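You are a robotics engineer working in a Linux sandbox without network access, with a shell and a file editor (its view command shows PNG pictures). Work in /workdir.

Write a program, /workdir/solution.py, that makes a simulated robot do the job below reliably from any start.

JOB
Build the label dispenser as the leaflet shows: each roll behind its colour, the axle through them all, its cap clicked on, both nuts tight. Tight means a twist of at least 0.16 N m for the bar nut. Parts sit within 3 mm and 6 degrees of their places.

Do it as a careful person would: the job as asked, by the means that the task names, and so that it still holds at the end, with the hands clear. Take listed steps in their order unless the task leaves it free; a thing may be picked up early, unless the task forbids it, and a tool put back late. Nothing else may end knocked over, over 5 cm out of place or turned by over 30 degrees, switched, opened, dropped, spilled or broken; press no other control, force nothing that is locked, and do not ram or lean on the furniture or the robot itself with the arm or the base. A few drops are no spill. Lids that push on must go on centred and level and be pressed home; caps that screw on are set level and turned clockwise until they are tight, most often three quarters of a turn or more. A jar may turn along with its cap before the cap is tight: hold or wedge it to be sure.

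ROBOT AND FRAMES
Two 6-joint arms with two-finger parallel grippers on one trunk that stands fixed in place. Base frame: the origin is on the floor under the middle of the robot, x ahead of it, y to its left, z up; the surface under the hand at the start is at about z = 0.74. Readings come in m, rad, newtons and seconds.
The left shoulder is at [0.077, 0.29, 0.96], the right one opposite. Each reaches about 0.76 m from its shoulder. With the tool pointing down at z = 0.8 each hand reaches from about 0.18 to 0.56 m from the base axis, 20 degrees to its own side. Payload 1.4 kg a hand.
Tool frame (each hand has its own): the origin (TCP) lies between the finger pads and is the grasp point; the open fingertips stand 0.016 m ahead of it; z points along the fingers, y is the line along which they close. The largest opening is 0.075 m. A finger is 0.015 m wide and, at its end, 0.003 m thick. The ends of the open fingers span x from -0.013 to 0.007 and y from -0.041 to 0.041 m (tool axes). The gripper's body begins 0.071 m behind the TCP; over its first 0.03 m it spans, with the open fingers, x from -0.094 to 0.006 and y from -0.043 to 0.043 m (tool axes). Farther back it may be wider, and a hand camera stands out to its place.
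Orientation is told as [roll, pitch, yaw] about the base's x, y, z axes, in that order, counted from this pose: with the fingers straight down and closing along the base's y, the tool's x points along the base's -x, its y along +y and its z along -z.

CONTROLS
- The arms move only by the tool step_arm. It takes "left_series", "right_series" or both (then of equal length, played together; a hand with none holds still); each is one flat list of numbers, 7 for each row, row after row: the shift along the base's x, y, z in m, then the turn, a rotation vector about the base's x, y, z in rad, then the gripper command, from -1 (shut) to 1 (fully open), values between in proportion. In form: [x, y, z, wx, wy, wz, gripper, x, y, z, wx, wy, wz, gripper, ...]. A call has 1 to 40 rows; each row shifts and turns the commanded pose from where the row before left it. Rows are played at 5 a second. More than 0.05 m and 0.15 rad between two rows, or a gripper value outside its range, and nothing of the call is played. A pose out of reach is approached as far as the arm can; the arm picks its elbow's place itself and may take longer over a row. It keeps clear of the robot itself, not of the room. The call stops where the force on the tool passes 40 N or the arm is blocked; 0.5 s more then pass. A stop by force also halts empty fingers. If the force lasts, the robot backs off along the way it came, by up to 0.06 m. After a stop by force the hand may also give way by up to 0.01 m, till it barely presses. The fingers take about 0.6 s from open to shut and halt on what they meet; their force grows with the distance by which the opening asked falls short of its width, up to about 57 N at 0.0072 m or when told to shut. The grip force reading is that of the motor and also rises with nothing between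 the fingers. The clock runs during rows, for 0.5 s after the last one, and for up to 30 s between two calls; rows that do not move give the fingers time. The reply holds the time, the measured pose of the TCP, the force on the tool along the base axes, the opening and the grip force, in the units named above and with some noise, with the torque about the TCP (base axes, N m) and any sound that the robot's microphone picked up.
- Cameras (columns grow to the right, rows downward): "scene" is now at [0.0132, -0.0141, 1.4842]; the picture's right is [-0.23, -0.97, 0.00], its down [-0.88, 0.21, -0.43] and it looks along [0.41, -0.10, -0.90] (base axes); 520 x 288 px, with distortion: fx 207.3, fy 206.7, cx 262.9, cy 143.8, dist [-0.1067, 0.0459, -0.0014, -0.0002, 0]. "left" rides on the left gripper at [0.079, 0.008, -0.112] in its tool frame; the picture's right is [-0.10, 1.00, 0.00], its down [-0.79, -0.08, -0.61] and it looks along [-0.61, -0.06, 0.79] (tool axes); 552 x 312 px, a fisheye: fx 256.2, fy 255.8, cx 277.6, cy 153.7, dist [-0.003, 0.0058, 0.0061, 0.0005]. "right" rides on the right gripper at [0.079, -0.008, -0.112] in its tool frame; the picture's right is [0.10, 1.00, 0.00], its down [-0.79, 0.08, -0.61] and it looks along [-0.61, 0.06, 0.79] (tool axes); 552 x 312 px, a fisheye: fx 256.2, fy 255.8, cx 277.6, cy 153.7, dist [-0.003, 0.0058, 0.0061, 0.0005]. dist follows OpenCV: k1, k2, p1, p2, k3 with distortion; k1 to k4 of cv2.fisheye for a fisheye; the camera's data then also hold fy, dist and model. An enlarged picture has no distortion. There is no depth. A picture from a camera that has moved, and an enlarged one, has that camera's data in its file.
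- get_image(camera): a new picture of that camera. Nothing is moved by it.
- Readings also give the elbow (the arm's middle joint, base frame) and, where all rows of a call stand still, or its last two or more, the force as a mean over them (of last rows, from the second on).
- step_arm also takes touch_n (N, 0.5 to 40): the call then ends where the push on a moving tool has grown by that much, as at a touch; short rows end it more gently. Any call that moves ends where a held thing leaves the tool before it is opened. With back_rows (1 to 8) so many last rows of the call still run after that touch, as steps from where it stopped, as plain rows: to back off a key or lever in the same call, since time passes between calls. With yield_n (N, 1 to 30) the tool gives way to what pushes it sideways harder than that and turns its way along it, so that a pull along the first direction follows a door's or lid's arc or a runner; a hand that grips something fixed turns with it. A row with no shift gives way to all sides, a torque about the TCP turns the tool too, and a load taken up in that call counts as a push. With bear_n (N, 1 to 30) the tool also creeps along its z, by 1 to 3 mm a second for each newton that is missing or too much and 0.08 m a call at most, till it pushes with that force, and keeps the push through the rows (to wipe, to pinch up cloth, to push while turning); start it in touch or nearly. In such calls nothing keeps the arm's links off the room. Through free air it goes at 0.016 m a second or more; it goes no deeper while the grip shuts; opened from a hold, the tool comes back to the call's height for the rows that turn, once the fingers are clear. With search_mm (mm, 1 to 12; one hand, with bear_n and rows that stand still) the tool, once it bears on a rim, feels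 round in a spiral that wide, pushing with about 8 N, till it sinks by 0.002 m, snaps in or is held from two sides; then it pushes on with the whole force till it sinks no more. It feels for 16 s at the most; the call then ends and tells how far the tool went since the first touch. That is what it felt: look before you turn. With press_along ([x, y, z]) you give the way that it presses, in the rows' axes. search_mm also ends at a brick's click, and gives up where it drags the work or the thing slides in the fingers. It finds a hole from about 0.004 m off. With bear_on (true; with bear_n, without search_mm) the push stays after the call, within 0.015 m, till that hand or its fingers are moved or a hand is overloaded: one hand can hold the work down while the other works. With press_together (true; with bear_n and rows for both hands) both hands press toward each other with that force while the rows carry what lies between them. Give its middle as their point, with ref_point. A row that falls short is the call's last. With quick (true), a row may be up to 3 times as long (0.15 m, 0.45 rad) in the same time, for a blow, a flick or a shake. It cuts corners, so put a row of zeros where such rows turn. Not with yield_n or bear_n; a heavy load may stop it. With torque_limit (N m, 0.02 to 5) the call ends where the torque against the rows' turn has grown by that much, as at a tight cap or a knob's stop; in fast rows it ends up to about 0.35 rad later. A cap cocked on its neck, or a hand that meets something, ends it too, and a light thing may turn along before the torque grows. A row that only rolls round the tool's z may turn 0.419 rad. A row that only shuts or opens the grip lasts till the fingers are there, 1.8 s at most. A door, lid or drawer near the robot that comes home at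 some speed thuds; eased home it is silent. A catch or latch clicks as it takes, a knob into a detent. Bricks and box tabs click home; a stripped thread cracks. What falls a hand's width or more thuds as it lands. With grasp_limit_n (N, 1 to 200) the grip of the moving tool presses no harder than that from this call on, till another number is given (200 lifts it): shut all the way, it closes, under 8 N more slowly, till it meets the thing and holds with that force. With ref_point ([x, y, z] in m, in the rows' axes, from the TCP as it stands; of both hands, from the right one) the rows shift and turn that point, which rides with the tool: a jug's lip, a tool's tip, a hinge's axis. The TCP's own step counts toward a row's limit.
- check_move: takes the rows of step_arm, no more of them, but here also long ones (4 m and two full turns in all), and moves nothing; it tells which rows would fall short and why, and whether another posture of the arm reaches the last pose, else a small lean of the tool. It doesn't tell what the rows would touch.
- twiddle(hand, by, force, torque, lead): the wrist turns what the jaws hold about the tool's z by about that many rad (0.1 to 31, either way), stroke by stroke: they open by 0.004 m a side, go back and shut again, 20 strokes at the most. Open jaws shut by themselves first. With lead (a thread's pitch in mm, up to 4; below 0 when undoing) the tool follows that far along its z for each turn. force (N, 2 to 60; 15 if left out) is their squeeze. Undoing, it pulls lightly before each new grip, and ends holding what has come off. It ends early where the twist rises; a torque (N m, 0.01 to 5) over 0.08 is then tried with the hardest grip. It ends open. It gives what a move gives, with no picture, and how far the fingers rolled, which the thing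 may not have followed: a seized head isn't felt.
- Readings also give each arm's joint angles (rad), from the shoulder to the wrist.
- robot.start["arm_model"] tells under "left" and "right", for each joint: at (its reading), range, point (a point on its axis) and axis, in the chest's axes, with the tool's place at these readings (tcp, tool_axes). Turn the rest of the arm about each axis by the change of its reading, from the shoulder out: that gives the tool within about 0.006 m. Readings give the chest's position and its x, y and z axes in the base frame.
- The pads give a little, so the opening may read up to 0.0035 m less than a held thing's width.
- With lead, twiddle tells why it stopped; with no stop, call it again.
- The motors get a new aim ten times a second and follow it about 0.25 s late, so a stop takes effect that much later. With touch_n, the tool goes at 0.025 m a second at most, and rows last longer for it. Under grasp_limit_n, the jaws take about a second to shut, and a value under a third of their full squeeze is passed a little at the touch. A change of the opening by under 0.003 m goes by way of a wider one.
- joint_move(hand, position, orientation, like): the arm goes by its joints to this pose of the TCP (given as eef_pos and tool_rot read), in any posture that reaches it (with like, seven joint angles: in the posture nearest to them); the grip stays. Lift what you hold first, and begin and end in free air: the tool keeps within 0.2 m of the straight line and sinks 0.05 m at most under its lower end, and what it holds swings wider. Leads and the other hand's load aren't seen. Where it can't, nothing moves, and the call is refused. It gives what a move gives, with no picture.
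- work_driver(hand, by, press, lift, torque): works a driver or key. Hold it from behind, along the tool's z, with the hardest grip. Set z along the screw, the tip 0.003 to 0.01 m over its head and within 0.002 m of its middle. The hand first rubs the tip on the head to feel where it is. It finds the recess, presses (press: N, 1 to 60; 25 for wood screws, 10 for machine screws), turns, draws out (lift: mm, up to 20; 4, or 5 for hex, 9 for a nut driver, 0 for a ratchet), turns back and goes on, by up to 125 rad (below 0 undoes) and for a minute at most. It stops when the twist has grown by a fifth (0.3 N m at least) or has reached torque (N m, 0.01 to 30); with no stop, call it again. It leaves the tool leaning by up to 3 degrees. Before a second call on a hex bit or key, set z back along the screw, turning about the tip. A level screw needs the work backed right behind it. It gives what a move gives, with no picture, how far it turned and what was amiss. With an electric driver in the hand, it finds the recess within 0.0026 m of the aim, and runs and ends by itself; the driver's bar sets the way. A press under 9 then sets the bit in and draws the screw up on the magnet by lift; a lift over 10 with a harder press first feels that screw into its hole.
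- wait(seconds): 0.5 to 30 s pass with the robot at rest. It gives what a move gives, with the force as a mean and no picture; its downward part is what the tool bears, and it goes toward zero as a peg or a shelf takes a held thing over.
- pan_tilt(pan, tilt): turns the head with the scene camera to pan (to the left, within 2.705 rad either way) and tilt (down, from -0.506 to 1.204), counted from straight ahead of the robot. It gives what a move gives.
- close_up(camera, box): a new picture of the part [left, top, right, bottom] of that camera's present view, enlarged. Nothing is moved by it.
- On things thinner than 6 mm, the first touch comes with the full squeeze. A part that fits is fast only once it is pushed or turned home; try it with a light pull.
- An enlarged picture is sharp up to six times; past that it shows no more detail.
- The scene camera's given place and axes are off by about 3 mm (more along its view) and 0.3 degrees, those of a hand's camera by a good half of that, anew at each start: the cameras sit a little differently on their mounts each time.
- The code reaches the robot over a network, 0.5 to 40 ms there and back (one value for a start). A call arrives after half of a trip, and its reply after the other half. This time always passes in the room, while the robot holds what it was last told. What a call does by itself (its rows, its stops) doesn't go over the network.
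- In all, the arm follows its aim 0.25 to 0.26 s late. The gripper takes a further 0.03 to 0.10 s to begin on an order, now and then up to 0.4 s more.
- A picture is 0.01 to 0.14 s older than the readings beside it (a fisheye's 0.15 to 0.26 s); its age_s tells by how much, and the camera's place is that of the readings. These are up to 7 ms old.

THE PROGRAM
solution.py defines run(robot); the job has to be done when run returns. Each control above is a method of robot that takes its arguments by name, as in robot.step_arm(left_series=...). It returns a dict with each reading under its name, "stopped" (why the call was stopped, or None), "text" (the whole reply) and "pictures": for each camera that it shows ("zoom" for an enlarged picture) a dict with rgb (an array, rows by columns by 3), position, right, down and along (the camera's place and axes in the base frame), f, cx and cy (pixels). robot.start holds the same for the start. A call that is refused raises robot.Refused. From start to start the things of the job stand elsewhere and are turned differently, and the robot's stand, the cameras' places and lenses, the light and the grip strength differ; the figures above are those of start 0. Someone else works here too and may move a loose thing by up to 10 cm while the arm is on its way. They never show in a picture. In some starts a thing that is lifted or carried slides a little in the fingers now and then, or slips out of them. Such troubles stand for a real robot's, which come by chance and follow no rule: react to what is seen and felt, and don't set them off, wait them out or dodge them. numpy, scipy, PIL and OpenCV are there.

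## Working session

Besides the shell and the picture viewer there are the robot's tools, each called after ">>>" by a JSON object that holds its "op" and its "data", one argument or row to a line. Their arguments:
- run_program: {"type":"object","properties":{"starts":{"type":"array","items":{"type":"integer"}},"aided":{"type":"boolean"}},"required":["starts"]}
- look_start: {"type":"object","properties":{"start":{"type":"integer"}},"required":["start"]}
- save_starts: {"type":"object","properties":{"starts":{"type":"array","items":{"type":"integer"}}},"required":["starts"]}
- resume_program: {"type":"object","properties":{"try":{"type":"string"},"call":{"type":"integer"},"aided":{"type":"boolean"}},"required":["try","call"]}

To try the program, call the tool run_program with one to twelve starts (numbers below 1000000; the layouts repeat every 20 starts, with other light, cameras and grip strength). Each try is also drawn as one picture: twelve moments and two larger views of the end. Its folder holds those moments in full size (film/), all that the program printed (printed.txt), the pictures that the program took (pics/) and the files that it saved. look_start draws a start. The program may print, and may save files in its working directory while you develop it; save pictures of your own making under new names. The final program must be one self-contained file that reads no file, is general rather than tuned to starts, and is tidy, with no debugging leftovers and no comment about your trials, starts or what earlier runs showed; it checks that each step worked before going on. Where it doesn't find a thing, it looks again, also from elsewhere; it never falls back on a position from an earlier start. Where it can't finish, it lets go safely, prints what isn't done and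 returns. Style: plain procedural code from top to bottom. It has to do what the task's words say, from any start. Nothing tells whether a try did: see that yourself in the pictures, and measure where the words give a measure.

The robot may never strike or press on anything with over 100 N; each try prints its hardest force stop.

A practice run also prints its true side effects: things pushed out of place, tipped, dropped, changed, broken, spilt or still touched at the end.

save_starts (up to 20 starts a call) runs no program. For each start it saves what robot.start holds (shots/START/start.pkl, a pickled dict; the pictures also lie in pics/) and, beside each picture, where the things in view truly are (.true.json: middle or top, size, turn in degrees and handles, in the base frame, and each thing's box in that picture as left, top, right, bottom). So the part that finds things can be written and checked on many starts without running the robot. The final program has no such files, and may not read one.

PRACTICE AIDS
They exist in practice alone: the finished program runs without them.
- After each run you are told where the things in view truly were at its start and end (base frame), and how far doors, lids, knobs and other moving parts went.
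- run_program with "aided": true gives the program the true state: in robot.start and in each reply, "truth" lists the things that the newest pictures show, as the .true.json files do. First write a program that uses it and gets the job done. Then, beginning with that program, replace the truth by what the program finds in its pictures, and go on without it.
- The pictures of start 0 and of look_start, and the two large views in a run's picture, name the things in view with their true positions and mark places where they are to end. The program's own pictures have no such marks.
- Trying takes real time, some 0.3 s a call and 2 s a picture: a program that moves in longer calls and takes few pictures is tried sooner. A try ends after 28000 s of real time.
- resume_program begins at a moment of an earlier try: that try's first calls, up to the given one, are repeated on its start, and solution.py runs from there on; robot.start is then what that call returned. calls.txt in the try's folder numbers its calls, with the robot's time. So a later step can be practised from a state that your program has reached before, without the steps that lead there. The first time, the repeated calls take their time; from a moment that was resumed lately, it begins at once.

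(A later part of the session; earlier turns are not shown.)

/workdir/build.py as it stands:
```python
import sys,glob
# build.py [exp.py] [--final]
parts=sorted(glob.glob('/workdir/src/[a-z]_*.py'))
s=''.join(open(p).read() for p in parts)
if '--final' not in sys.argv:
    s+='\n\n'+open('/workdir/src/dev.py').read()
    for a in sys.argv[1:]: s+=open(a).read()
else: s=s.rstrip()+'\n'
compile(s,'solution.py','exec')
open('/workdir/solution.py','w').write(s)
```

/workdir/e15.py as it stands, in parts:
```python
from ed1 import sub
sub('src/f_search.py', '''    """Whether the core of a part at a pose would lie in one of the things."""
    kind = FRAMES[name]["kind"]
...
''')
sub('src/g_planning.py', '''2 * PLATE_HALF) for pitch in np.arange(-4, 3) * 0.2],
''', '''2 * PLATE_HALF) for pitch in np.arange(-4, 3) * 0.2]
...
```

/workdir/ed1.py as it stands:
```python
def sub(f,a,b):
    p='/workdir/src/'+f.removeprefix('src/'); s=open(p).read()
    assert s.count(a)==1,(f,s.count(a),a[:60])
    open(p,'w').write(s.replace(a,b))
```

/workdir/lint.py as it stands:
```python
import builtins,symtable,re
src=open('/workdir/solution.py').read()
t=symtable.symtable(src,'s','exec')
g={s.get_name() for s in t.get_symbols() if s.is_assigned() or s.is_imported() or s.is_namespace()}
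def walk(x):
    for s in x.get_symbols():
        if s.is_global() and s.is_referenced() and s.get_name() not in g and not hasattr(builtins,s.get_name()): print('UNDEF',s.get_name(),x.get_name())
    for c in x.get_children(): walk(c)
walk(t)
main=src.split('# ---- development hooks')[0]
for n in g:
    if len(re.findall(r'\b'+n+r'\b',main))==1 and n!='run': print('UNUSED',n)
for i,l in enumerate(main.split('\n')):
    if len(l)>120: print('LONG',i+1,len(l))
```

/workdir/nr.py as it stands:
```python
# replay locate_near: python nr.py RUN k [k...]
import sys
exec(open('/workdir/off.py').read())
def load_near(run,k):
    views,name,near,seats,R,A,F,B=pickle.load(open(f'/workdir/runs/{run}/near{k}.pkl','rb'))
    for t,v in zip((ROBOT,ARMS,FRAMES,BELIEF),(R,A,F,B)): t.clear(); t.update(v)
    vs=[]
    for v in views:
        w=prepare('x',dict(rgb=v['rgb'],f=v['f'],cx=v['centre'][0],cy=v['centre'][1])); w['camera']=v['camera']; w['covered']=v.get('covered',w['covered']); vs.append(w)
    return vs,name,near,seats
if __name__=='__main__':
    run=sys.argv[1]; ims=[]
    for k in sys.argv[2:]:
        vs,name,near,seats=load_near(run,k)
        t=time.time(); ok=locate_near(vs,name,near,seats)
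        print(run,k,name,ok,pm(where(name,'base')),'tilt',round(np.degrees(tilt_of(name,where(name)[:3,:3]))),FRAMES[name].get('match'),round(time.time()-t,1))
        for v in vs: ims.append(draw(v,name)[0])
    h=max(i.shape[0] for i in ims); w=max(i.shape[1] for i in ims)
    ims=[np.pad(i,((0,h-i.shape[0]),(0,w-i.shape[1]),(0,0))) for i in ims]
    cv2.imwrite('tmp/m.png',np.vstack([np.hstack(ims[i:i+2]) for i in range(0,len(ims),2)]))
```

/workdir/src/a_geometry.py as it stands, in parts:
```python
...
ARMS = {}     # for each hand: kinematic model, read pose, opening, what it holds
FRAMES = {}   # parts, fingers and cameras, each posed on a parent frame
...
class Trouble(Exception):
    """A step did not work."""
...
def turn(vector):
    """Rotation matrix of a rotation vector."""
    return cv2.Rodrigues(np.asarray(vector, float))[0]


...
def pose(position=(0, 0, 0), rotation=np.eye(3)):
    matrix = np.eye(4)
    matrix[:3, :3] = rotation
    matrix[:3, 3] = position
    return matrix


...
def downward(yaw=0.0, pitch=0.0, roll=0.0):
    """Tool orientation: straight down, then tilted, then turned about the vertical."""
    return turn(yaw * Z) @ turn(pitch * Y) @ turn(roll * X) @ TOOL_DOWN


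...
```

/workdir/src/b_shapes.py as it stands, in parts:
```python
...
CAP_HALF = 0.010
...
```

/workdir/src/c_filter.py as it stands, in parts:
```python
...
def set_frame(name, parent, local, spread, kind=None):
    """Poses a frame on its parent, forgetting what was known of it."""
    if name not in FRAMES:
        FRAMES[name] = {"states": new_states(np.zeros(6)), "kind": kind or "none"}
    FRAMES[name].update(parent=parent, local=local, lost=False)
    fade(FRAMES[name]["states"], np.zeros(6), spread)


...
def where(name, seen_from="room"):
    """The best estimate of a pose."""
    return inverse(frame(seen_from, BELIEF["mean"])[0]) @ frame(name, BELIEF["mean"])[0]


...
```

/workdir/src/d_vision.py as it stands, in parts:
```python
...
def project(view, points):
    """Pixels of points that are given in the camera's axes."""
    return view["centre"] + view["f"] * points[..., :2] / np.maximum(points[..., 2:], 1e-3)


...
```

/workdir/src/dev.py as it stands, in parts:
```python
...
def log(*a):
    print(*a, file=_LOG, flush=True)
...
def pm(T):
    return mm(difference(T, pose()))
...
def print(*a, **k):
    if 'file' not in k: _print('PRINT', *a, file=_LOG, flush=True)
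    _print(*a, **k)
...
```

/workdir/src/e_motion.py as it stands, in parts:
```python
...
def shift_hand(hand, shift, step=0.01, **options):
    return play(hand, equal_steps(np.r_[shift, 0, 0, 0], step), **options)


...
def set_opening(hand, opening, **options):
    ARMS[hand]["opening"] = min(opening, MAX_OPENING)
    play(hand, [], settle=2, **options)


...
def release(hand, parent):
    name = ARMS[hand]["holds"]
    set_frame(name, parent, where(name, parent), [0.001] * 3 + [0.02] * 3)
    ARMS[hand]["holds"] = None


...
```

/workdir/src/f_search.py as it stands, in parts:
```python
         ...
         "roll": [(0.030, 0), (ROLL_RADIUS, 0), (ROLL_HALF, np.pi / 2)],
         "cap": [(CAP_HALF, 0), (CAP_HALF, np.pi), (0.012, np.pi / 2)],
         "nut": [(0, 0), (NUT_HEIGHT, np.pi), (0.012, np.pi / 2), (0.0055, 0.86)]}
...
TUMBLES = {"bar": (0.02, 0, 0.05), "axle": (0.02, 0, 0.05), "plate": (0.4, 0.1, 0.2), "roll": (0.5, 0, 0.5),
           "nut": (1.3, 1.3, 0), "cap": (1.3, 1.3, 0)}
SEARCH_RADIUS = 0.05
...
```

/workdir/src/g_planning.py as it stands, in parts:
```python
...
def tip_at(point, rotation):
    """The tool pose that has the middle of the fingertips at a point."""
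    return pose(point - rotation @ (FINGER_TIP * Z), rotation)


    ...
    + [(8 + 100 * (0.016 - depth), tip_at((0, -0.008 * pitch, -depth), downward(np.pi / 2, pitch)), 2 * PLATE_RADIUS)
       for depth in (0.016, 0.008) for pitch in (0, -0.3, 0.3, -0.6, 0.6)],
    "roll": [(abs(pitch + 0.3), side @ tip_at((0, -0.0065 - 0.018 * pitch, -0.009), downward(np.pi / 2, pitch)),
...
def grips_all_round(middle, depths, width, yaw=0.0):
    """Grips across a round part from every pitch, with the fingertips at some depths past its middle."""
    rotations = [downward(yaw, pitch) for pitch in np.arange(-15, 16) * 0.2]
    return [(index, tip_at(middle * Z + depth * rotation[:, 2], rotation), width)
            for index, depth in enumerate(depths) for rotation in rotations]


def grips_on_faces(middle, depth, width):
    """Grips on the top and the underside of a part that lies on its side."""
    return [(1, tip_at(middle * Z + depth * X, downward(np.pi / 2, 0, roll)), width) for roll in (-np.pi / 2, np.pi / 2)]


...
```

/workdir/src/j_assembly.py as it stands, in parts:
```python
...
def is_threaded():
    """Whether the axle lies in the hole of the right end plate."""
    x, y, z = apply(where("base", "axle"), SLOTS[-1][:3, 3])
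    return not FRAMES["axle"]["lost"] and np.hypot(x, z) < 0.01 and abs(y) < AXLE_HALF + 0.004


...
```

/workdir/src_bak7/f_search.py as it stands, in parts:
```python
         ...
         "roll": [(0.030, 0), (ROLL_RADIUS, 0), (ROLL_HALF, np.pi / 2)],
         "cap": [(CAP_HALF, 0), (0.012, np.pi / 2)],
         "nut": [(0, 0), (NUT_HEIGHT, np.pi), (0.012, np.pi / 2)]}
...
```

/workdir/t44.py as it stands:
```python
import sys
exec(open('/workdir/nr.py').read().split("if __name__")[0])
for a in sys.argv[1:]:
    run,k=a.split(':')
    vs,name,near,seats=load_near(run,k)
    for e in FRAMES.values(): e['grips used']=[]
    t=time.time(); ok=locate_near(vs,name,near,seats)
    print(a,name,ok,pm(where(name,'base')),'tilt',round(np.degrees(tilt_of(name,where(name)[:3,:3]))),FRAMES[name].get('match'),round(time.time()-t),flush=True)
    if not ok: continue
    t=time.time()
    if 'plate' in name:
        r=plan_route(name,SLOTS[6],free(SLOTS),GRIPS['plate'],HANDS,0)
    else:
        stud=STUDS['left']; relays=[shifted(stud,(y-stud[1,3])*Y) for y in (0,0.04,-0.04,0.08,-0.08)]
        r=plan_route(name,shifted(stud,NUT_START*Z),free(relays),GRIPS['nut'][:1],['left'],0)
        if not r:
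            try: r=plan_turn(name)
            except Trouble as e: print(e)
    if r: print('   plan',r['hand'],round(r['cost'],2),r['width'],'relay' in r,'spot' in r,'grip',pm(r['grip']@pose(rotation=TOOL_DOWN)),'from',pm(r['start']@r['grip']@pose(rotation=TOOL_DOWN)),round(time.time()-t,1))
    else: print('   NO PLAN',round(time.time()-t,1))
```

```bash
cd /workdir; grep -H -E "^Trying" runs/02[0-8]*/printed.txt | grep -E "where it was|slipped" | cut -c1-140 | head -20; cat > exp15.py <<'EOF'


RNG = np.random.default_rng()
DROPS = {}
_take = take
def take(name, plan):
    _take(name, plan)
    kind = FRAMES[name]['kind']; hand = plan['hand']
    limit = {'nut': 2, 'plate': 1, 'roll': 1, 'cap': 1, 'axle': 1}.get(kind, 0)
    if 'cost' not in plan or DROPS.get(name, 0) >= limit or 'spot' in plan or plan['width'] > 0.055 or (kind == 'axle' and is_threaded()): return
    if kind == 'nut' and RNG.random() < 0.2: return
    if kind in ('plate', 'roll') and name not in ('end plate 1', 'end plate 2', 'divider 3', 'roll 2', 'roll 5'): return
    DROPS[name] = DROPS.get(name, 0) + 1
    shift_hand(hand, RNG.uniform(0.05, 0.07) * Z, 0.015)
    log('DROP', name, hand, pm(where(name, 'base')))
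    w = ARMS[hand]['width']; release(hand, 'room'); FRAMES[name]['lost'] = True
    set_opening(hand, w + 0.004); set_opening(hand, 0)
    raise Trouble(f'the {name} was dropped')
EOF
cat > e16.py <<'EOF'
from ed1 import sub
sub('src/g_planning.py', 'for pitch in np.arange(-15, 16) * 0.2]', 'for pitch in np.arange(-30, 31) * 0.1]')
sub('src/g_planning.py', '''for depth in (0.016, 0.008) for pitch in (0, -0.3, 0.3, -0.6, 0.6)],''', '''for depth in (0.016, 0.008) for pitch in np.arange(-3, 4) * 0.3],''')
sub('src/g_planning.py', '''    return [(1, tip_at(middle * Z + depth * X, downward(np.pi / 2, 0, roll)), width) for roll in (-np.pi / 2, np.pi / 2)]
''', '''    rotations = [downward(np.pi / 2, 0, side * np.pi / 2) for side in (-1, 1)]
    return [(1, tip_at(middle * Z + depth * X, rotation), width) for rotation in rotations]
''')
EOF
python e16.py; export OMP_NUM_THREADS=1; (python t44.py 030_start3:6 > tmp/a.txt &  python t44.py 030_start8:5 > tmp/b.txt; wait); cat tmp/a.txt tmp/b.txt | sed 's/  */ /g; s/np.float64//g' | cut -c1-220
```

```text
runs/022_start20/printed.txt:Trying again: the nut 2 is not where it was.
runs/022_start26/printed.txt:Trying again: the end plate 2 is not where it was.
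runs/022_start28/printed.txt:Trying again: the nut 1 is not where it was.
runs/022_start28/printed.txt:Trying again: the nut 1 is not where it was.
runs/022_start28/printed.txt:Trying again: the nut 1 is not where it was.
runs/022_start28/printed.txt:Trying again: the nut 2 is not where it was.
runs/022_start28/printed.txt:Trying again: the nut 2 is not where it was.
runs/023_start35/printed.txt:Trying again: the axle is not where it was.
runs/023_start35/printed.txt:Trying again: the cap is not where it was.
runs/023_start35/printed.txt:Trying again: the cap is not where it was.
runs/023_start35/printed.txt:Trying again: the cap is not where it was.
runs/023_start35/printed.txt:Trying again: the cap is not where it was.
runs/023_start35/printed.txt:Trying again: the cap is not where it was.
runs/024_start41/printed.txt:Trying again: the nut 2 is not where it was.
runs/024_start47/printed.txt:Trying again: the end plate 2 is not where it was.
runs/025_start60/printed.txt:Trying again: the bar slipped out of the right hand.
runs/025_start62/printed.txt:Trying again: the nut 1 is not where it was.
runs/025_start62/printed.txt:Trying again: the end plate 1 is not where it was.
runs/025_start72/printed.txt:Trying again: the axle is not where it was.
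runs/025_start72/printed.txt:Trying again: the axle is not where it was.
030_start3:6 nut 2 True [ -85.69 1.89 -7.6 -177.04 -28.69 1.76] tilt 179 {'share': (0.6448275862068965), 'count': 290, 'surprise': (0.9148771468218748)} 21
no hand can take the nut 2 to its place
 NO PLAN 11.5
030_start8:5 end plate 1 True [-33.68 249.55 31.17 -29.56 -0.71 1.62] tilt 30 {'share': (0.8477751756440282), 'count': 427, 'surprise': (1.1188993258300737)} 31
 NO PLAN 7.7
```

```bash
cd /workdir; sed -i 's/np.arange(-30, 31) \* 0.1\]/np.arange(-15, 16) * 0.2]/' src/g_planning.py; sed -i "s/'divider 3', 'roll 2', 'roll 5'/'divider 3', 'roll 2'/; s/'end plate 1', 'end plate 2', /'end plate 2', /" exp15.py; python build.py exp15.py; python lint.py
```

```text
UNUSED pm
```

>>> {"op": "run_program", "data": {
  "starts": [41,47,62,26],
  "aided": true
}}

```text
start 41: the program ran to its end; ended at 4289 s after 2538 calls; force stops 0; side effects: none; picture: runs/031_start41/film.png
truly, at the start (base frame, m): end plate middle [0.307, 0.232, 0.787], turned -90.0 degrees; divider middle [0.307, 0.306, 0.787], turned -90.0 degrees; divider middle [0.307, 0.084, 0.787], turned -90.0 degrees; divider middle [0.307, 0.195, 0.787], turned -90.0 degrees; divider middle [0.307, 0.269, 0.787], turned -90.0 degrees; divider middle [0.307, 0.158, 0.787], turned -90.0 degrees; end plate middle [0.307, 0.121, 0.787], turned -90.0 degrees; red label roll middle [0.282, -0.475, 0.779], turned -51.0 degrees; orange label roll middle [0.397, -0.315, 0.779], turned -51.0 degrees; yellow label roll middle [0.282, -0.395, 0.779], turned -51.0 degrees; green label roll middle [0.282, -0.315, 0.779], turned -51.0 degrees; blue label roll middle [0.397, -0.475, 0.779], turned -51.0 degrees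; purple label roll middle [0.397, -0.395, 0.779], turned -51.0 degrees; axle middle [0.417, -0.104, 0.768], turned -19.0 degrees; guide bar middle [0.469, -0.1, 0.765], turned -90.0 degrees; axle cap middle [0.442, 0.157, 0.759], turned -110.0 degrees
truly, at the end (base frame, m): end plate middle [0.333, 0.003, 0.793], turned -90.0 degrees; divider middle [0.333, -0.031, 0.793], turned -90.0 degrees; divider middle [0.334, -0.167, 0.793], turned -90.0 degrees; divider middle [0.334, -0.099, 0.793], turned -90.0 degrees; divider middle [0.334, -0.065, 0.793], turned -90.0 degrees; divider middle [0.334, -0.133, 0.793], turned -90.0 degrees; end plate middle [0.334, -0.2, 0.793], turned -90.0 degrees; red label roll middle [0.334, -0.015, 0.801], turned 0.0 degrees; orange label roll middle [0.334, -0.049, 0.801], turned 0.0 degrees; yellow label roll middle [0.334, -0.082, 0.801], turned 0.0 degrees; green label roll middle [0.334, -0.115, 0.801], turned 0.0 degrees; blue label roll middle [0.334, -0.15, 0.801], turned 0.0 degrees; purple label roll middle [0.334, -0.184, 0.801], turned 0.0 degrees; axle middle [0.334, -0.102, 0.8], turned 4.0 degrees; guide bar middle [0.282, -0.099, 0.779], turned -90.0 degrees; axle cap middle [0.388, 0.167, 0.759], turned -142.0 degrees
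Trying again: the nut 1 was dropped.
Trying again: the nut 2 is not where it was.
Trying again: the nut 2 was dropped.
Trying again: the nut 2 is not where it was.
Trying again: the nut 2 was dropped.
Trying again: the end plate 2 was dropped.
Trying again: the divider 3 was dropped.
Trying again: the roll 2 was dropped.
Trying again: the axle was dropped.
Trying again: the cap was dropped.
Trying again: the cap gets no nearer to its place.
Trying again: the cap gets no nearer to its place.
Trying again: the cap gets no nearer to its place.
Trying again: the cap gets no nearer to its place.
Giving up: the cap gets no nearer to its place.
Not done: cap.

start 47: the program ran to its end; ended at 4029 s after 2480 calls; force stops 0; side effects: none; picture: runs/031_start47/film.png
truly, at the start (base frame, m): end plate middle [0.357, 0.232, 0.787], turned -90.0 degrees; divider middle [0.357, 0.306, 0.787], turned -90.0 degrees; divider middle [0.357, 0.084, 0.787], turned -90.0 degrees; divider middle [0.357, 0.195, 0.787], turned -90.0 degrees; divider middle [0.357, 0.269, 0.787], turned -90.0 degrees; divider middle [0.357, 0.158, 0.787], turned -90.0 degrees; end plate middle [0.357, 0.121, 0.787], turned -90.0 degrees; red label roll middle [0.332, -0.475, 0.779], turned -51.0 degrees; orange label roll middle [0.447, -0.315, 0.779], turned -51.0 degrees; yellow label roll middle [0.332, -0.395, 0.779], turned -51.0 degrees; green label roll middle [0.332, -0.315, 0.779], turned -51.0 degrees; blue label roll middle [0.447, -0.475, 0.779], turned -51.0 degrees; purple label roll middle [0.447, -0.395, 0.779], turned -51.0 degrees; axle middle [0.467, -0.104, 0.768], turned -19.0 degrees; guide bar middle [0.519, -0.1, 0.765], turned -90.0 degrees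; axle cap middle [0.5, 0.076, 0.759], turned -97.0 degrees
truly, at the end (base frame, m): end plate middle [0.385, 0.001, 0.793], turned -90.0 degrees; divider middle [0.385, -0.031, 0.793], turned -90.0 degrees; divider middle [0.384, -0.167, 0.793], turned -90.0 degrees; divider middle [0.385, -0.099, 0.793], turned -90.0 degrees; divider middle [0.385, -0.065, 0.793], turned -90.0 degrees; divider middle [0.385, -0.133, 0.793], turned -90.0 degrees; end plate middle [0.384, -0.201, 0.793], turned -90.0 degrees; red label roll middle [0.385, -0.015, 0.801], turned 0.0 degrees; orange label roll middle [0.384, -0.048, 0.801], turned 0.0 degrees; yellow label roll middle [0.384, -0.082, 0.801], turned 0.0 degrees; green label roll middle [0.384, -0.117, 0.801], turned 0.0 degrees; blue label roll middle [0.384, -0.149, 0.801], turned 0.0 degrees; purple label roll middle [0.384, -0.183, 0.801], turned 0.0 degrees; axle middle [0.385, -0.103, 0.8], turned -161.0 degrees; guide bar middle [0.333, -0.099, 0.779], turned -90.0 degrees; axle cap middle [0.385, 0.016, 0.8], turned 0.0 degrees
Trying again: the nut 2 was dropped.
Trying again: the nut 1 needs another grip.
Trying again: the nut 1 was dropped.
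Trying again: the nut 1 was dropped.
Trying again: the end plate 2 was dropped.
Trying again: the divider 3 was dropped.
Trying again: the roll 2 was dropped.
Trying again: the axle was dropped.
Trying again: the axle is not seen between the fingers.
Trying again: the cap was dropped.
Trying again: the cap gets no nearer to its place.
Trying again: the cap gets no nearer to its place.
Trying again: the cap gets no nearer to its place.
Trying again: the cap slipped out of the left hand.
The dispenser is built.

start 62: the program ran to its end; ended at 1425 s after 971 calls; force stops 0; side effects: none; picture: runs/031_start62/film.png
truly, at the start (base frame, m): end plate middle [0.307, 0.282, 0.787], turned -90.0 degrees; divider middle [0.307, 0.356, 0.787], turned -90.0 degrees; divider middle [0.307, 0.134, 0.787], turned -90.0 degrees; divider middle [0.307, 0.245, 0.787], turned -90.0 degrees; divider middle [0.307, 0.319, 0.787], turned -90.0 degrees; divider middle [0.307, 0.208, 0.787], turned -90.0 degrees; end plate middle [0.307, 0.171, 0.787], turned -90.0 degrees; red label roll middle [0.282, -0.425, 0.779], turned -51.0 degrees; orange label roll middle [0.397, -0.265, 0.779], turned -51.0 degrees; yellow label roll middle [0.282, -0.345, 0.779], turned -51.0 degrees; green label roll middle [0.282, -0.265, 0.779], turned -51.0 degrees; blue label roll middle [0.397, -0.425, 0.779], turned -51.0 degrees; purple label roll middle [0.397, -0.345, 0.779], turned -51.0 degrees; axle middle [0.417, -0.054, 0.768], turned -19.0 degrees; guide bar middle [0.469, -0.05, 0.765], turned -90.0 degrees; axle cap middle [0.451, 0.154, 0.759], turned 100.0 degrees
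truly, at the end (base frame, m): end plate middle [0.332, 0.052, 0.793], turned -90.0 degrees; divider middle [0.332, 0.018, 0.793], turned -90.0 degrees; divider middle [0.332, -0.118, 0.793], turned -90.0 degrees; divider middle [0.332, -0.05, 0.793], turned -90.0 degrees; divider middle [0.333, -0.016, 0.793], turned -90.0 degrees; divider middle [0.332, -0.084, 0.793], turned -90.0 degrees; end plate middle [0.332, -0.152, 0.793], turned -90.0 degrees; red label roll middle [0.332, 0.035, 0.801], turned 0.0 degrees; orange label roll middle [0.332, -0.001, 0.801], turned 6.0 degrees; yellow label roll middle [0.332, -0.033, 0.801], turned 0.0 degrees; green label roll middle [0.332, -0.066, 0.801], turned 0.0 degrees; blue label roll middle [0.332, -0.102, 0.801], turned -1.0 degrees; purple label roll middle [0.332, -0.135, 0.801], turned 0.0 degrees; axle middle [0.417, -0.054, 0.768], turned -23.0 degrees; guide bar middle [0.28, -0.05, 0.779], turned -90.0 degrees; axle cap middle [0.451, 0.154, 0.759], turned 100.0 degrees
Trying again: the nut 1 was dropped.
Trying again: the nut 1 is not where it was.
Trying again: the nut 1 was dropped.
Trying again: the end plate 2 was dropped.
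Trying again: the divider 3 was dropped.
Trying again: the roll 2 was dropped.
Trying again: the axle was dropped.
Trying again: no hand can take the axle to its place.
Trying again: no hand can take the axle to its place.
Trying again: no hand can take the axle to its place.
Trying again: no hand can take the axle to its place.
Giving up: no hand can take the axle to its place.
Not done: axle, cap.

start 26: the program ran to its end; ended at 2369 s after 1610 calls; force stops 0; side effects: none; picture: runs/031_start26/film.png
truly, at the start (base frame, m): end plate middle [0.407, 0.232, 0.787], turned -90.0 degrees; divider middle [0.407, 0.306, 0.787], turned -90.0 degrees; divider middle [0.407, 0.084, 0.787], turned -90.0 degrees; divider middle [0.407, 0.195, 0.787], turned -90.0 degrees; divider middle [0.407, 0.269, 0.787], turned -90.0 degrees; divider middle [0.407, 0.158, 0.787], turned -90.0 degrees; end plate middle [0.407, 0.121, 0.787], turned -90.0 degrees; red label roll middle [0.382, -0.475, 0.779], turned -51.0 degrees; orange label roll middle [0.497, -0.315, 0.779], turned -51.0 degrees; yellow label roll middle [0.382, -0.395, 0.779], turned -51.0 degrees; green label roll middle [0.382, -0.315, 0.779], turned -51.0 degrees; blue label roll middle [0.497, -0.475, 0.779], turned -51.0 degrees; purple label roll middle [0.497, -0.395, 0.779], turned -51.0 degrees; axle middle [0.517, -0.104, 0.768], turned -19.0 degrees; guide bar middle [0.569, -0.1, 0.765], turned -90.0 degrees; axle cap middle [0.532, 0.099, 0.759], turned 139.0 degrees
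truly, at the end (base frame, m): end plate middle [0.433, 0.003, 0.793], turned -90.0 degrees; divider middle [0.433, -0.031, 0.793], turned -90.0 degrees; divider middle [0.432, -0.167, 0.793], turned -90.0 degrees; divider middle [0.433, -0.099, 0.793], turned -90.0 degrees; divider middle [0.433, -0.065, 0.793], turned -90.0 degrees; divider middle [0.432, -0.133, 0.793], turned -90.0 degrees; end plate middle [0.432, -0.201, 0.793], turned -90.0 degrees; red label roll middle [0.433, -0.015, 0.801], turned 0.0 degrees; orange label roll middle [0.433, -0.048, 0.801], turned 0.0 degrees; yellow label roll middle [0.433, -0.083, 0.801], turned 0.0 degrees; green label roll middle [0.433, -0.116, 0.801], turned 0.0 degrees; blue label roll middle [0.432, -0.15, 0.801], turned 0.0 degrees; purple label roll middle [0.432, -0.182, 0.801], turned 0.0 degrees; axle middle [0.433, -0.103, 0.8], turned -6.0 degrees; guide bar middle [0.381, -0.098, 0.779], turned -91.0 degrees; axle cap middle [0.433, 0.016, 0.8], turned 0.0 degrees
Trying again: the nut 1 was dropped.
Trying again: the nut 1 was dropped.
Trying again: the nut 2 was dropped.
Trying again: the nut 2 was dropped.
Trying again: the end plate 2 was dropped.
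Trying again: the divider 3 was dropped.
Trying again: the roll 2 was dropped.
Trying again: the axle was dropped.
Trying again: the cap was dropped.
Trying again: the cap gets no nearer to its place.
The dispenser is built.
```

```bash
cd /workdir; for s in 41 47 26; do echo == $s; awk '/^DROP cap/{f=1} f' runs/031_start$s/log.txt | grep -E "^DROP|INSPECT|  turn |PRINT|  plan " | sed 's/np.float64//g; s/\([0-9]\.[0-9][0-9]\)[0-9]*/\1/g; s/  */ /g' | cut -c1-150 | head -14; ls runs/031_start$s/near*.pkl | wc -l; done; echo; awk '/^DROP axle/{f=1} f' runs/031_start62/log.txt | grep -E "^DROP|INSPECT|  turn |PRINT|  plan " | sed 's/np.float64//g; s/\([0-9]\.[0-9][0-9]\)[0-9]*/\1/g; s/  */ /g' | cut -c1-150 | head -4
```

```text
== 41
DROP cap left [109.87 257.86 39.79 0.24 -0.44 75.09]
PRINT Trying again: the cap was dropped.
 INSPECT cap True [ 110.64 257.56 -14.17 -121.07 132.47 -1.91] tilt 179 {'share': (0.91), 'count': 203, 'surprise': (1.77)} fit 1201 33.5
 plan right 1.24 False from [ 328.19 -213.85 808.57 -0. 0. -89.87] to [ 328.19 -213.85 808.57 -0. 0. -89.87] 0.3
 turn left 8.09 0.02 tilt 179 -> 104 from [438.29 164.44 763.7 -24.25 24.5 82.33] to [377.26 158.63 767.82 11.69 -43.64 28.45] 3.3
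 INSPECT cap True [ 54.83 257.45 -11.17 16.76 -90.68 30.71] tilt 91 {'share': (0.78), 'count': 239, 'surprise': (2.95)} fit 1243 53.7
 turn left 2.09 0.02 tilt 91 -> 16 from [375.53 153.33 765.02 17.19 -42.27 26.53] to [384.34 168.5 769.01 -23.35 23.35 87.78] 1.8
 INSPECT cap True [ 56.38 266.46 -14.08 -157.51 87.05 -1.49] tilt 179 {'share': (0.83), 'count': 192, 'surprise': (3.17)} fit 1284 49.7
 turn left 8.02 0.02 tilt 179 -> 104 from [384.91 173.11 763.9 -21.79 25.71 74.97] to [377.31 158.67 767.91 11.69 -43.64 28.45] 2.8
 INSPECT cap True [ 51.45 259.41 -11.31 21.11 -89.01 27.21] tilt 90 {'share': (0.75), 'count': 257, 'surprise': (2.85)} fit 1321 46.7
 turn left 2.08 0.02 tilt 90 -> 16 from [371.58 156.5 765.04 8.21 -44.47 30.83] to [384.41 168.53 769.09 -23.35 23.35 87.78] 1.7
 INSPECT cap True [ 56.17 265.8 -14.09 169.49 58.33 1.67] tilt 179 {'share': (0.81), 'count': 197, 'surprise': (2.11)} fit 1360 44.9
 turn left 7.97 0.02 tilt 179 -> 104 from [385.62 172.17 763.99 -19.43 26.37 66.01] to [377.37 158.69 767.97 11.69 -43.64 28.45] 2.6
 INSPECT cap True [ 51.11 265.34 -11.29 32.57 -84.52 16.16] tilt 90 {'share': (0.80), 'count': 236, 'surprise': (2.99)} fit 1398 51.3
42
== 47
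DROP cap left [117.56 176.42 37.88 -0.02 -0.11 75.33]
PRINT Trying again: the cap was dropped.
 INSPECT cap True [117.37 176.45 -14.76 15.89 178.31 0.04] tilt 179 {'share': (0.94), 'count': 198, 'surprise': (2.24)} fit 1140 33.3
 plan right 1.02 False from [ 374.88 -218.97 807.18 -0. -0. -90.03] to [ 374.88 -218.97 807.18 -0. -0. -90.03] 0.3
 turn left 8.16 0.02 tilt 179 -> 104 from [493.27 77.51 761.77 -22.27 25.03 77.45] to [463.84 57.18 766.43 0. -44.69 0. ] 3.3
 INSPECT cap True [ 90.03 159.16 -10.7 69.58 -69.01 -68.88] tilt 90 {'share': (0.75), 'count': 270, 'surprise': (2.46)} fit 1184 50.0
 turn left 2.74 0.02 tilt 90 -> 28 from [458.78 54.29 765.66 0.13 -32.81 0.44] to [432.12 222.96 769.08 -23.35 23.35 87.78] 1.9
 INSPECT cap True [ 57.89 330.6 -13.88 -81.7 159.56 -0.75] tilt 179 {'share': (0.86), 'count': 202, 'surprise': (3.14)} fit 1223 51.2
 turn left 8.02 0.02 tilt 179 -> 104 from [433.56 231.75 762.7 -23.44 24.54 81.72] to [428.13 210.11 766.49 23.35 -40.45 56.81] 2.9
 INSPECT cap True [ 52.41 315.43 -10.59 38.92 -86.28 56.21] tilt 90 {'share': (0.80), 'count': 262, 'surprise': (2.17)} fit 1261 45.6
 turn left 2.15 0.02 tilt 90 -> 16 from [424.07 203.41 764.44 25.65 -37.92 56.08] to [432.29 282.95 767.66 -23.35 23.35 87.78] 2.1
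 INSPECT cap True [ 58.56 390.06 -14.04 131.37 121.77 0.88] tilt 179 {'share': (0.85), 'count': 199, 'surprise': (3.12)} fit 1298 48.6
 turn left 8.09 0.02 tilt 179 -> 104 from [432.58 291.21 762.56 -28.2 22.05 97.53] to [428.21 270.16 766.56 23.35 -40.45 56.81] 2.8
 INSPECT cap True [ 50.83 379.47 -11.87 87.83 -23.29 -23.28] tilt 90 {'share': (0.81), 'count': 234, 'surprise': (2.10)} fit 1337 51.3
35
== 26
DROP cap left [ 99.97 199.3 50.22 0.27 0.54 90.32]
PRINT Trying again: the cap was dropped.
 INSPECT cap True [ 98.88 199.72 -14.28 5.11 179.21 -0.78] tilt 179 {'share': (0.86), 'count': 203, 'surprise': (1.97)} fit 1145 33.6
 plan right 0.86 False from [ 432.42 -210.87 812.13 -0. -0. -89.98] to [ 432.42 -210.87 812.13 -0. -0. -89.98] 0.3
 turn left 8.29 0.02 tilt 179 -> 104 from [531.39 109.49 767.14 -24.36 24.65 84.18] to [521.16 65.71 771.38 0. -44.69 0. ] 3.6
 INSPECT cap True [ 90.87 157.88 -11.9 68.82 -69.5 -69.82] tilt 90 {'share': (0.79), 'count': 262, 'surprise': (2.26)} fit 1189 42.6
 turn left 2.7 0.02 tilt 90 -> 28 from [516.98 61.65 769.46 -0.16 -32.44 -0.53] to [489.29 211.47 774.05 -23.35 23.35 87.78] 1.6
 INSPECT cap True [ 57.53 308.3 -14.17 155.22 90.84 1.09] tilt 179 {'share': (0.85), 'count': 197, 'surprise': (2.84)} fit 1228 49.4
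 turn left 8.5 0.02 tilt 179 -> 104 from [491.23 217.74 767.41 -20.71 25.63 73.6 ] to [485.26 198.61 771.45 23.35 -40.45 56.81] 3.5
 INSPECT cap True [ 52.81 297.73 -10.7 44.68 -81.53 48.16] tilt 89 {'share': (0.82), 'count': 257, 'surprise': (2.23)} fit 1268 44.6
 turn left 2.24 0.02 tilt 89 -> 16 from [480.88 194.68 769.35 20.8 -40.51 57.35] to [489.37 271.45 772.63 -23.35 23.35 87.78] 2.4
 INSPECT cap True [ 56.29 365.41 -13.72 62.25 168.52 1.07] tilt 179 {'share': (0.82), 'count': 197, 'surprise': (3.93)} fit 1306 46.1
 turn left 8.05 0.02 tilt 179 -> 104 from [488.01 275.02 767.93 -25.56 22.75 91.84] to [485.21 258.68 771.51 23.35 -40.45 56.81] 3.1
 INSPECT cap True [ 54.96 358.34 -10.72 54.05 -73.93 36.92] tilt 89 {'share': (0.76), 'count': 239, 'surprise': (3.02)} fit 1345 44.0
15

DROP axle right [84.59 -3.67 44.58 0.24 0.33 0.3 ]
PRINT Trying again: the axle was dropped.
 INSPECT axle True [ 33.55 -11.48 6.75 -1.26 -0.01 -0.29] tilt 1 {'share': (0.73), 'count': 169, 'surprise': (1.15)} fit 925 58.9
PRINT Trying again: no hand can take the axle to its place.
```

```bash
cd /workdir; cat > t46.py <<'EOF'
import sys
exec(open('/workdir/nr.py').read().split("if __name__")[0])
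import re
ims=[]
for run in ('031_start41','031_start47','031_start26'):
    L=[l for l in open(f'runs/{run}/log.txt') if 'INSPECT' in l]
    caps=[(i+1,l) for i,l in enumerate(L) if 'INSPECT cap' in l]
    print(run,[(i,l.split('tilt')[1].split()[0]) for i,l in caps])
    for i,l in caps[:4]:
        vs,name,near,seats=load_near(run,i)
        v=np.array(l.split('[')[1].split(']')[0].split(),float)
        set_frame(name,'base',pose(v[:3]/1e3,turn(np.radians(v[3:]))),np.zeros(6))
        for w in vs[:2]:
            c=project(w,where(name,w['camera'])[:3,3]).astype(int)
            im=np.pad(w['rgb'][...,::-1],((80,80),(80,80),(0,0)))[c[1]+20:c[1]+140,c[0]+20:c[0]+140]
            ims.append(cv2.resize(im,(160,160),interpolation=cv2.INTER_CUBIC))
cv2.imwrite('tmp/m.png',np.vstack([np.hstack(ims[i:i+8]) for i in range(0,24,8)]))
EOF
python t46.py
```

```text
031_start41 [(12, '179'), (13, '91'), (14, '179'), (15, '90'), (16, '179'), (17, '90'), (18, '179'), (19, '90'), (20, '179'), (21, '90'), (22, '179'), (23, '90'), (24, '179'), (25, '90'), (26, '179'), (27, '90'), (28, '179'), (29, '90'), (30, '179'), (31, '91'), (32, '179'), (33, '90'), (34, '179'), (35, '90'), (36, '179'), (37, '90'), (38, '179'), (39, '90'), (40, '179'), (41, '90'), (42, '179')]
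031_start47 [(10, '179'), (11, '90'), (12, '179'), (13, '90'), (14, '179'), (15, '90'), (16, '179'), (17, '89'), (18, '179'), (19, '90'), (20, '179'), (21, '90'), (22, '179'), (23, '89'), (24, '179'), (25, '90'), (26, '179'), (27, '90'), (28, '179'), (29, '89'), (30, '179'), (31, '89'), (32, '179'), (33, '179'), (34, '90'), (35, '1')]
031_start26 [(9, '179'), (10, '90'), (11, '179'), (12, '89'), (13, '179'), (14, '89'), (15, '0')]
```

View /workdir/tmp/m.png

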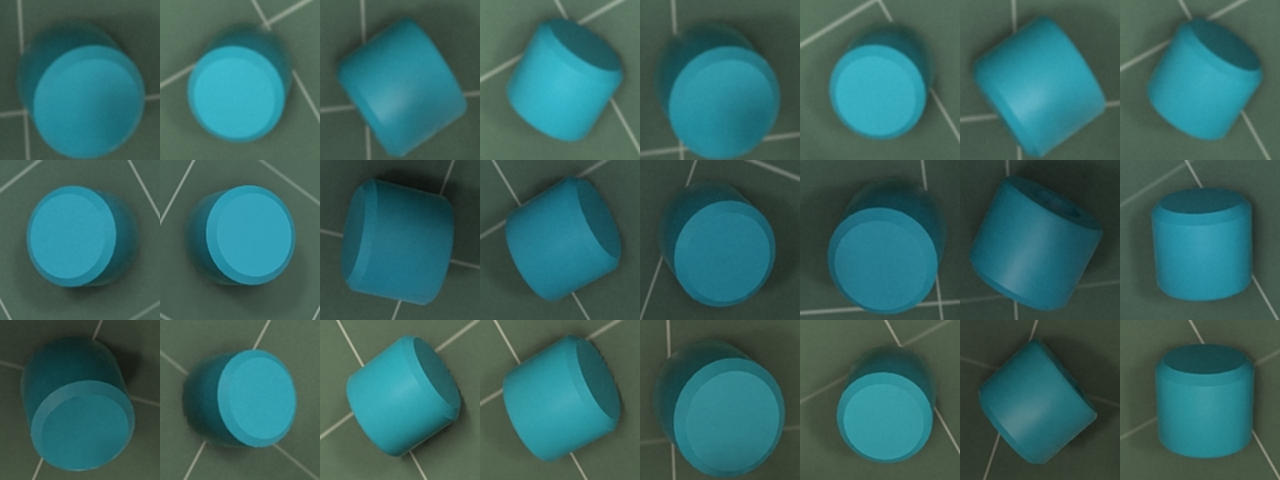

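```bash
cd /workdir; cat > e17.py <<'EOF'
from ed1 import sub
sub('src/f_search.py', '''"cap": [(CAP_HALF, 0), (CAP_HALF, np.pi), (0.012, np.pi / 2)],''', '''"cap": [(CAP_HALF, 0), (0.012, np.pi / 2)],''')
sub('src/f_search.py', '''"cap": (1.3, 1.3, 0)}''', '''"cap": (0.5, 0.5, 0)}''')
EOF
python e17.py; for s in 41 47 62 26; do echo == $s; grep -E "INSPECT|  turn " runs/031_start$s/log.txt | awk '/INSPECT cap/{exit} 1' | sed 's/np.float64//g; s/\([0-9]\.[0-9][0-9]\)[0-9]*/\1/g; s/  */ /g; s/, .surprise.*//; s/ from .*//' | cut -c1-130; done; export OMP_NUM_THREADS=1; (python nr.py 031_start41 12 13 14 > tmp/a.txt & python nr.py 031_start26 9 10 11 > tmp/b.txt; wait); cat tmp/a.txt tmp/b.txt | sed 's/np.float64//g; s/\([0-9]\.[0-9][0-9]\)[0-9]*/\1/g; s/  */ /g' | cut -c1-150
```

```text
== 41
 INSPECT nut 1 True [116.83 335.03 -21.69 0.26 -0.98 0.16] tilt 1 {'share': (0.87), 'count': 254
 INSPECT nut 2 True [114.65 437.69 -29.28 -13.85 -0.13 0.23] tilt 14 {'share': (0.90), 'count': 253
 INSPECT nut 2 True [ 113. 481.03 -13.14 -30.91 -176.88 -0.29] tilt 180 {'share': (0.77), 'count': 287
 turn left 9.2 0.02 tilt 180 -> 104
 INSPECT nut 2 True [112.13 397.17 -10.52 29.21 110.38 110.72] tilt 90 {'share': (0.70), 'count': 244
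 turn left 2.32 0.02 tilt 90 -> 24
 INSPECT nut 2 True [118.06 400.27 -22.86 -0.45 -0.86 59.48] tilt 1 {'share': (0.87), 'count': 249
 INSPECT nut 2 True [ 63.1 402.95 -23.15 0.75 0.13 59.53] tilt 1 {'share': (0.84), 'count': 228
 INSPECT nut 2 True [-49.84 0.91 14.25 0.12 0.04 45.41] tilt 0 {'share': (0.87), 'count': 249
 INSPECT end plate 2 True [-24.65 327.3 24.53 -0.11 -12.63 179.27] tilt 8 {'share': (0.75), 'count': 410
 INSPECT divider 3 True [-24.41 406.2 25.05 0.19 -0.08 0.33] tilt 0 {'share': (0.71), 'count': 437
 INSPECT roll 2 True [ 64.41 -213.2 9.27 -0.06 -0.02 0.26] tilt 0 {'share': (0.93), 'count': 377
 INSPECT axle True [85.91 -4.39 -5.39 -0.61 -0. -0.04] tilt 1 {'share': (0.72), 'count': 459
== 47
 INSPECT nut 2 True [106.06 258.18 -21.17 -0.78 -0.29 75.31] tilt 1 {'share': (0.91), 'count': 247
 INSPECT nut 1 True [109.99 466.93 -16.87 82.05 -45.37 -45.02] tilt 91 {'share': (0.82), 'count': 228
 turn left 3.36 0.02 tilt 91 -> 39
 INSPECT nut 1 True [ 73.16 341.19 -13.9 49.59 -15.25 -6.99] tilt 52 {'share': (0.89), 'count': 259
 turn left 1.24 0.02 tilt 52 -> 5
 INSPECT nut 1 True [ 55.24 344.11 -19.44 -0.27 -0.12 90.06] tilt 0 {'share': (0.91), 'count': 243
 INSPECT nut 1 True [ 54.86 343.94 -19.43 0.15 -0.64 -0.01] tilt 1 {'share': (0.90), 'count': 253
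 INSPECT end plate 2 True [-23.91 331.24 25.36 -0.1 -0.35 0.17] tilt 0 {'share': (0.76), 'count': 432
 INSPECT divider 3 True [-25.67 294.45 25.48 -0.23 -0.41 -0.24] tilt 0 {'share': (0.74), 'count': 431
 INSPECT roll 2 True [ 65.09 -211.85 8.56 -0.76 -0.07 1.26] tilt 1 {'share': (0.92), 'count': 385
 INSPECT axle True [85.65 -3.08 -3.08 0.05 0. 0.16] tilt 0 {'share': (0.74), 'count': 557
== 62
 INSPECT nut 1 True [ 99.05 299.66 -21.38 -0.56 -0.36 0.09] tilt 1 {'share': (0.86), 'count': 248
 INSPECT nut 1 False [ 48.95 270.91 -3.87 0.36 -119.39 0.05] tilt 119 {'share': (0.30), 'count': 207
 INSPECT nut 1 True [ 31.02 270.36 -20.48 0.2 -0.83 0.21] tilt 1 {'share': (0.92), 'count': 240
 INSPECT nut 1 True [ 31.7 270.87 -20.78 -0.22 -0.86 0.31] tilt 1 {'share': (0.89), 'count': 240
 INSPECT end plate 2 True [-24.42 330.45 24.29 2.55 -0.07 0.14] tilt 3 {'share': (0.74), 'count': 434
 INSPECT divider 3 True [-23.78 408.69 25.08 -3.38 0.04 -0.01] tilt 3 {'share': (0.74), 'count': 450
 INSPECT roll 2 True [ 64.56 -214.42 8.53 -0.02 0.12 0.21] tilt 0 {'share': (0.93), 'count': 389
 INSPECT axle True [ 33.55 -11.48 6.75 -1.26 -0.01 -0.29] tilt 1 {'share': (0.73), 'count': 169
== 26
 INSPECT nut 1 True [ 99.31 300.08 -20.13 0.06 -0.78 90.57] tilt 1 {'share': (0.83), 'count': 256
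 INSPECT nut 1 True [ 99.56 299.62 -19.55 0.15 -1.44 90.85] tilt 1 {'share': (0.91), 'count': 245
 INSPECT nut 2 True [ 81.59 416.48 -19.72 0.38 -0.06 0.48] tilt 0 {'share': (0.90), 'count': 252
 INSPECT nut 2 True [ 81.51 416.13 -19.05 0.36 -0.53 0.68] tilt 1 {'share': (0.92), 'count': 248
 INSPECT end plate 2 True [ -25.03 331.29 25.13 0.24 -0. -179.94] tilt 0 {'share': (0.73), 'count': 418
 INSPECT divider 3 True [-24.37 295.41 24.98 1.14 -0.69 -0.1 ] tilt 1 {'share': (0.76), 'count': 429
 INSPECT roll 2 True [ 64.88 -213.97 9.41 -0.01 -0.05 -179.6 ] tilt 0 {'share': (0.93), 'count': 386
 INSPECT axle True [86.07 -4.28 -3.03 0.15 0. 0.16] tilt 0 {'share': (0.83), 'count': 584
031_start41 12 cap True [110.37 257.51 -11.72 -0.81 -0.65 75.13] tilt 1 {'share': (0.82), 'count': 291, 'surprise': (1.33)} 21.6
031_start41 13 cap True [ 54.83 257.45 -11.16 81.68 -46.9 -46.44] tilt 91 {'share': (0.78), 'count': 241, 'surprise': (2.94)} 21.5
031_start41 14 cap True [ 56.15 266.37 -11.47 -0.38 -0.74 0. ] tilt 1 {'share': (0.76), 'count': 281, 'surprise': (2.83)} 20.7
031_start26 9 cap True [ 98.79 199.66 -12.11 -0.67 -0.74 0. ] tilt 1 {'share': (0.85), 'count': 268, 'surprise': (1.86)} 20.2
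031_start26 10 cap True [ 90.87 157.88 -11.9 68.83 -69.51 -69.81] tilt 90 {'share': (0.79), 'count': 262, 'surprise': (2.26)} 20.8
031_start26 11 cap True [ 57.26 308.23 -11.78 -0.01 -0.49 90.22] tilt 0 {'share': (0.84), 'count': 279, 'surprise': (2.59)} 19.8Traceback (most recent call last):
  File "/workdir/nr.py", line 20, in <module>
    cv2.imwrite('tmp/m.png',np.vstack([np.hstack(ims[i:i+2]) for i in range(0,len(ims),2)]))
                            ~~~~~~~~~^^^^^^^^^^^^^^^^^^^^^^^^^^^^^^^^^^^^^^^^^^^^^^^^^^^^^^
    return _nx.concatenate(arrs, 0, dtype=dtype, casting=casting)
           ~~~~~~~~~~~~~~~^^^^^^^^^^^^^^^^^^^^^^^^^^^^^^^^^^^^^^^
ValueError: all the input array dimensions except for the concatenation axis must match exactly, but along dimension 1, the array at index 0 has size 1104 and the array at index 4 has size 552
Traceback (most recent call last):
  File "/workdir/nr.py", line 20, in <module>
    cv2.imwrite('tmp/m.png',np.vstack([np.hstack(ims[i:i+2]) for i in range(0,len(ims),2)]))
                            ~~~~~~~~~^^^^^^^^^^^^^^^^^^^^^^^^^^^^^^^^^^^^^^^^^^^^^^^^^^^^^^
ValueError: all the input array dimensions except for the concatenation axis must match exactly, but along dimension 1, the array at index 0 has size 1104 and the array at index 4 has size 552
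```

```bash
cd /workdir; grep -h "^PART" runs/02[5-9]*/log.txt runs/03*/log.txt | sed 's/[][]/ /g' | awk '{k=$2; i=3; while($i!="False" && $i!="True") i++; if($i=="True"){lost[k]++} else {z=$(i+3); if(!(k in lo)||z<lo[k])lo[k]=z; if(!(k in hi)||z>hi[k])hi[k]=z; n[k]++}} END{for(k in n) print k,n[k],lo[k],hi[k],"lost",lost[k]+0}'; grep -h "^PART nut" runs/02[5-9]*/log.txt runs/03*/log.txt | sed 's/[][]/ /g' | awk '$7<-24.5' | head; grep -n "log(\|tr()\|\"match\"" src/[a-z]_*.py
```

```text
end 94 22.88 45.82 lost 0
roll 282 5.46 10.93 lost 0
divider 235 22.55 25.53 lost 0
cap 47 -14.62 -12.33 lost 0
nut 94 -32.18 -21.54 lost 0
axle 47 -4.08 -1.27 lost 0
bar 47 -7.62 -5.1 lost 0
PART nut 2 False  115.56 441.29 -31.68  -0.24   0.07   0.01 
PART nut 2 False  130.33 451.94 -31.41  -0.06  -0.02   0.01 
PART nut 1 False  223.86 459.33 -31.86   0.06  -0.13  -0.08 
PART nut 1 False  120.69 432.79 -30.82   0.02  -0.2   -0.02 
PART nut 2 False   48.38 463.05 -30.88   0.03  -0.12   0.02 
PART nut 2 False  126.52 486.57 -30.74   0.22  -0.1   -0.01 
PART nut 2 False   36.66 446.42 -31.07  -0.18  -0.01   0.07 
PART nut 2 False  116.45 442.89 -31.29  -0.29   0.02  -0.08 
PART nut 1 False  131.36 453.43 -32.18  -0.15  -0.01  -0.05 
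PART nut 1 False   48.46 462.45 -31.22  -0.04  -0.1   -0.04 
src/d_vision.py:34:    image = cv2.GaussianBlur(np.log(picture["rgb"].astype(np.float32) + 30), (0, 0), 0.8)
src/d_vision.py:311:    FRAMES[name]["match"] = {"share": share, "count": len(found), "surprise": np.linalg.norm(guess)}
src/j_assembly.py:144:        log("STROKE", stopped, twist, height, pm(inverse(STUDS[hand]) @ where(name, "base")))
src/j_assembly.py:192:        tr()
src/j_assembly.py:273:    tr()
```

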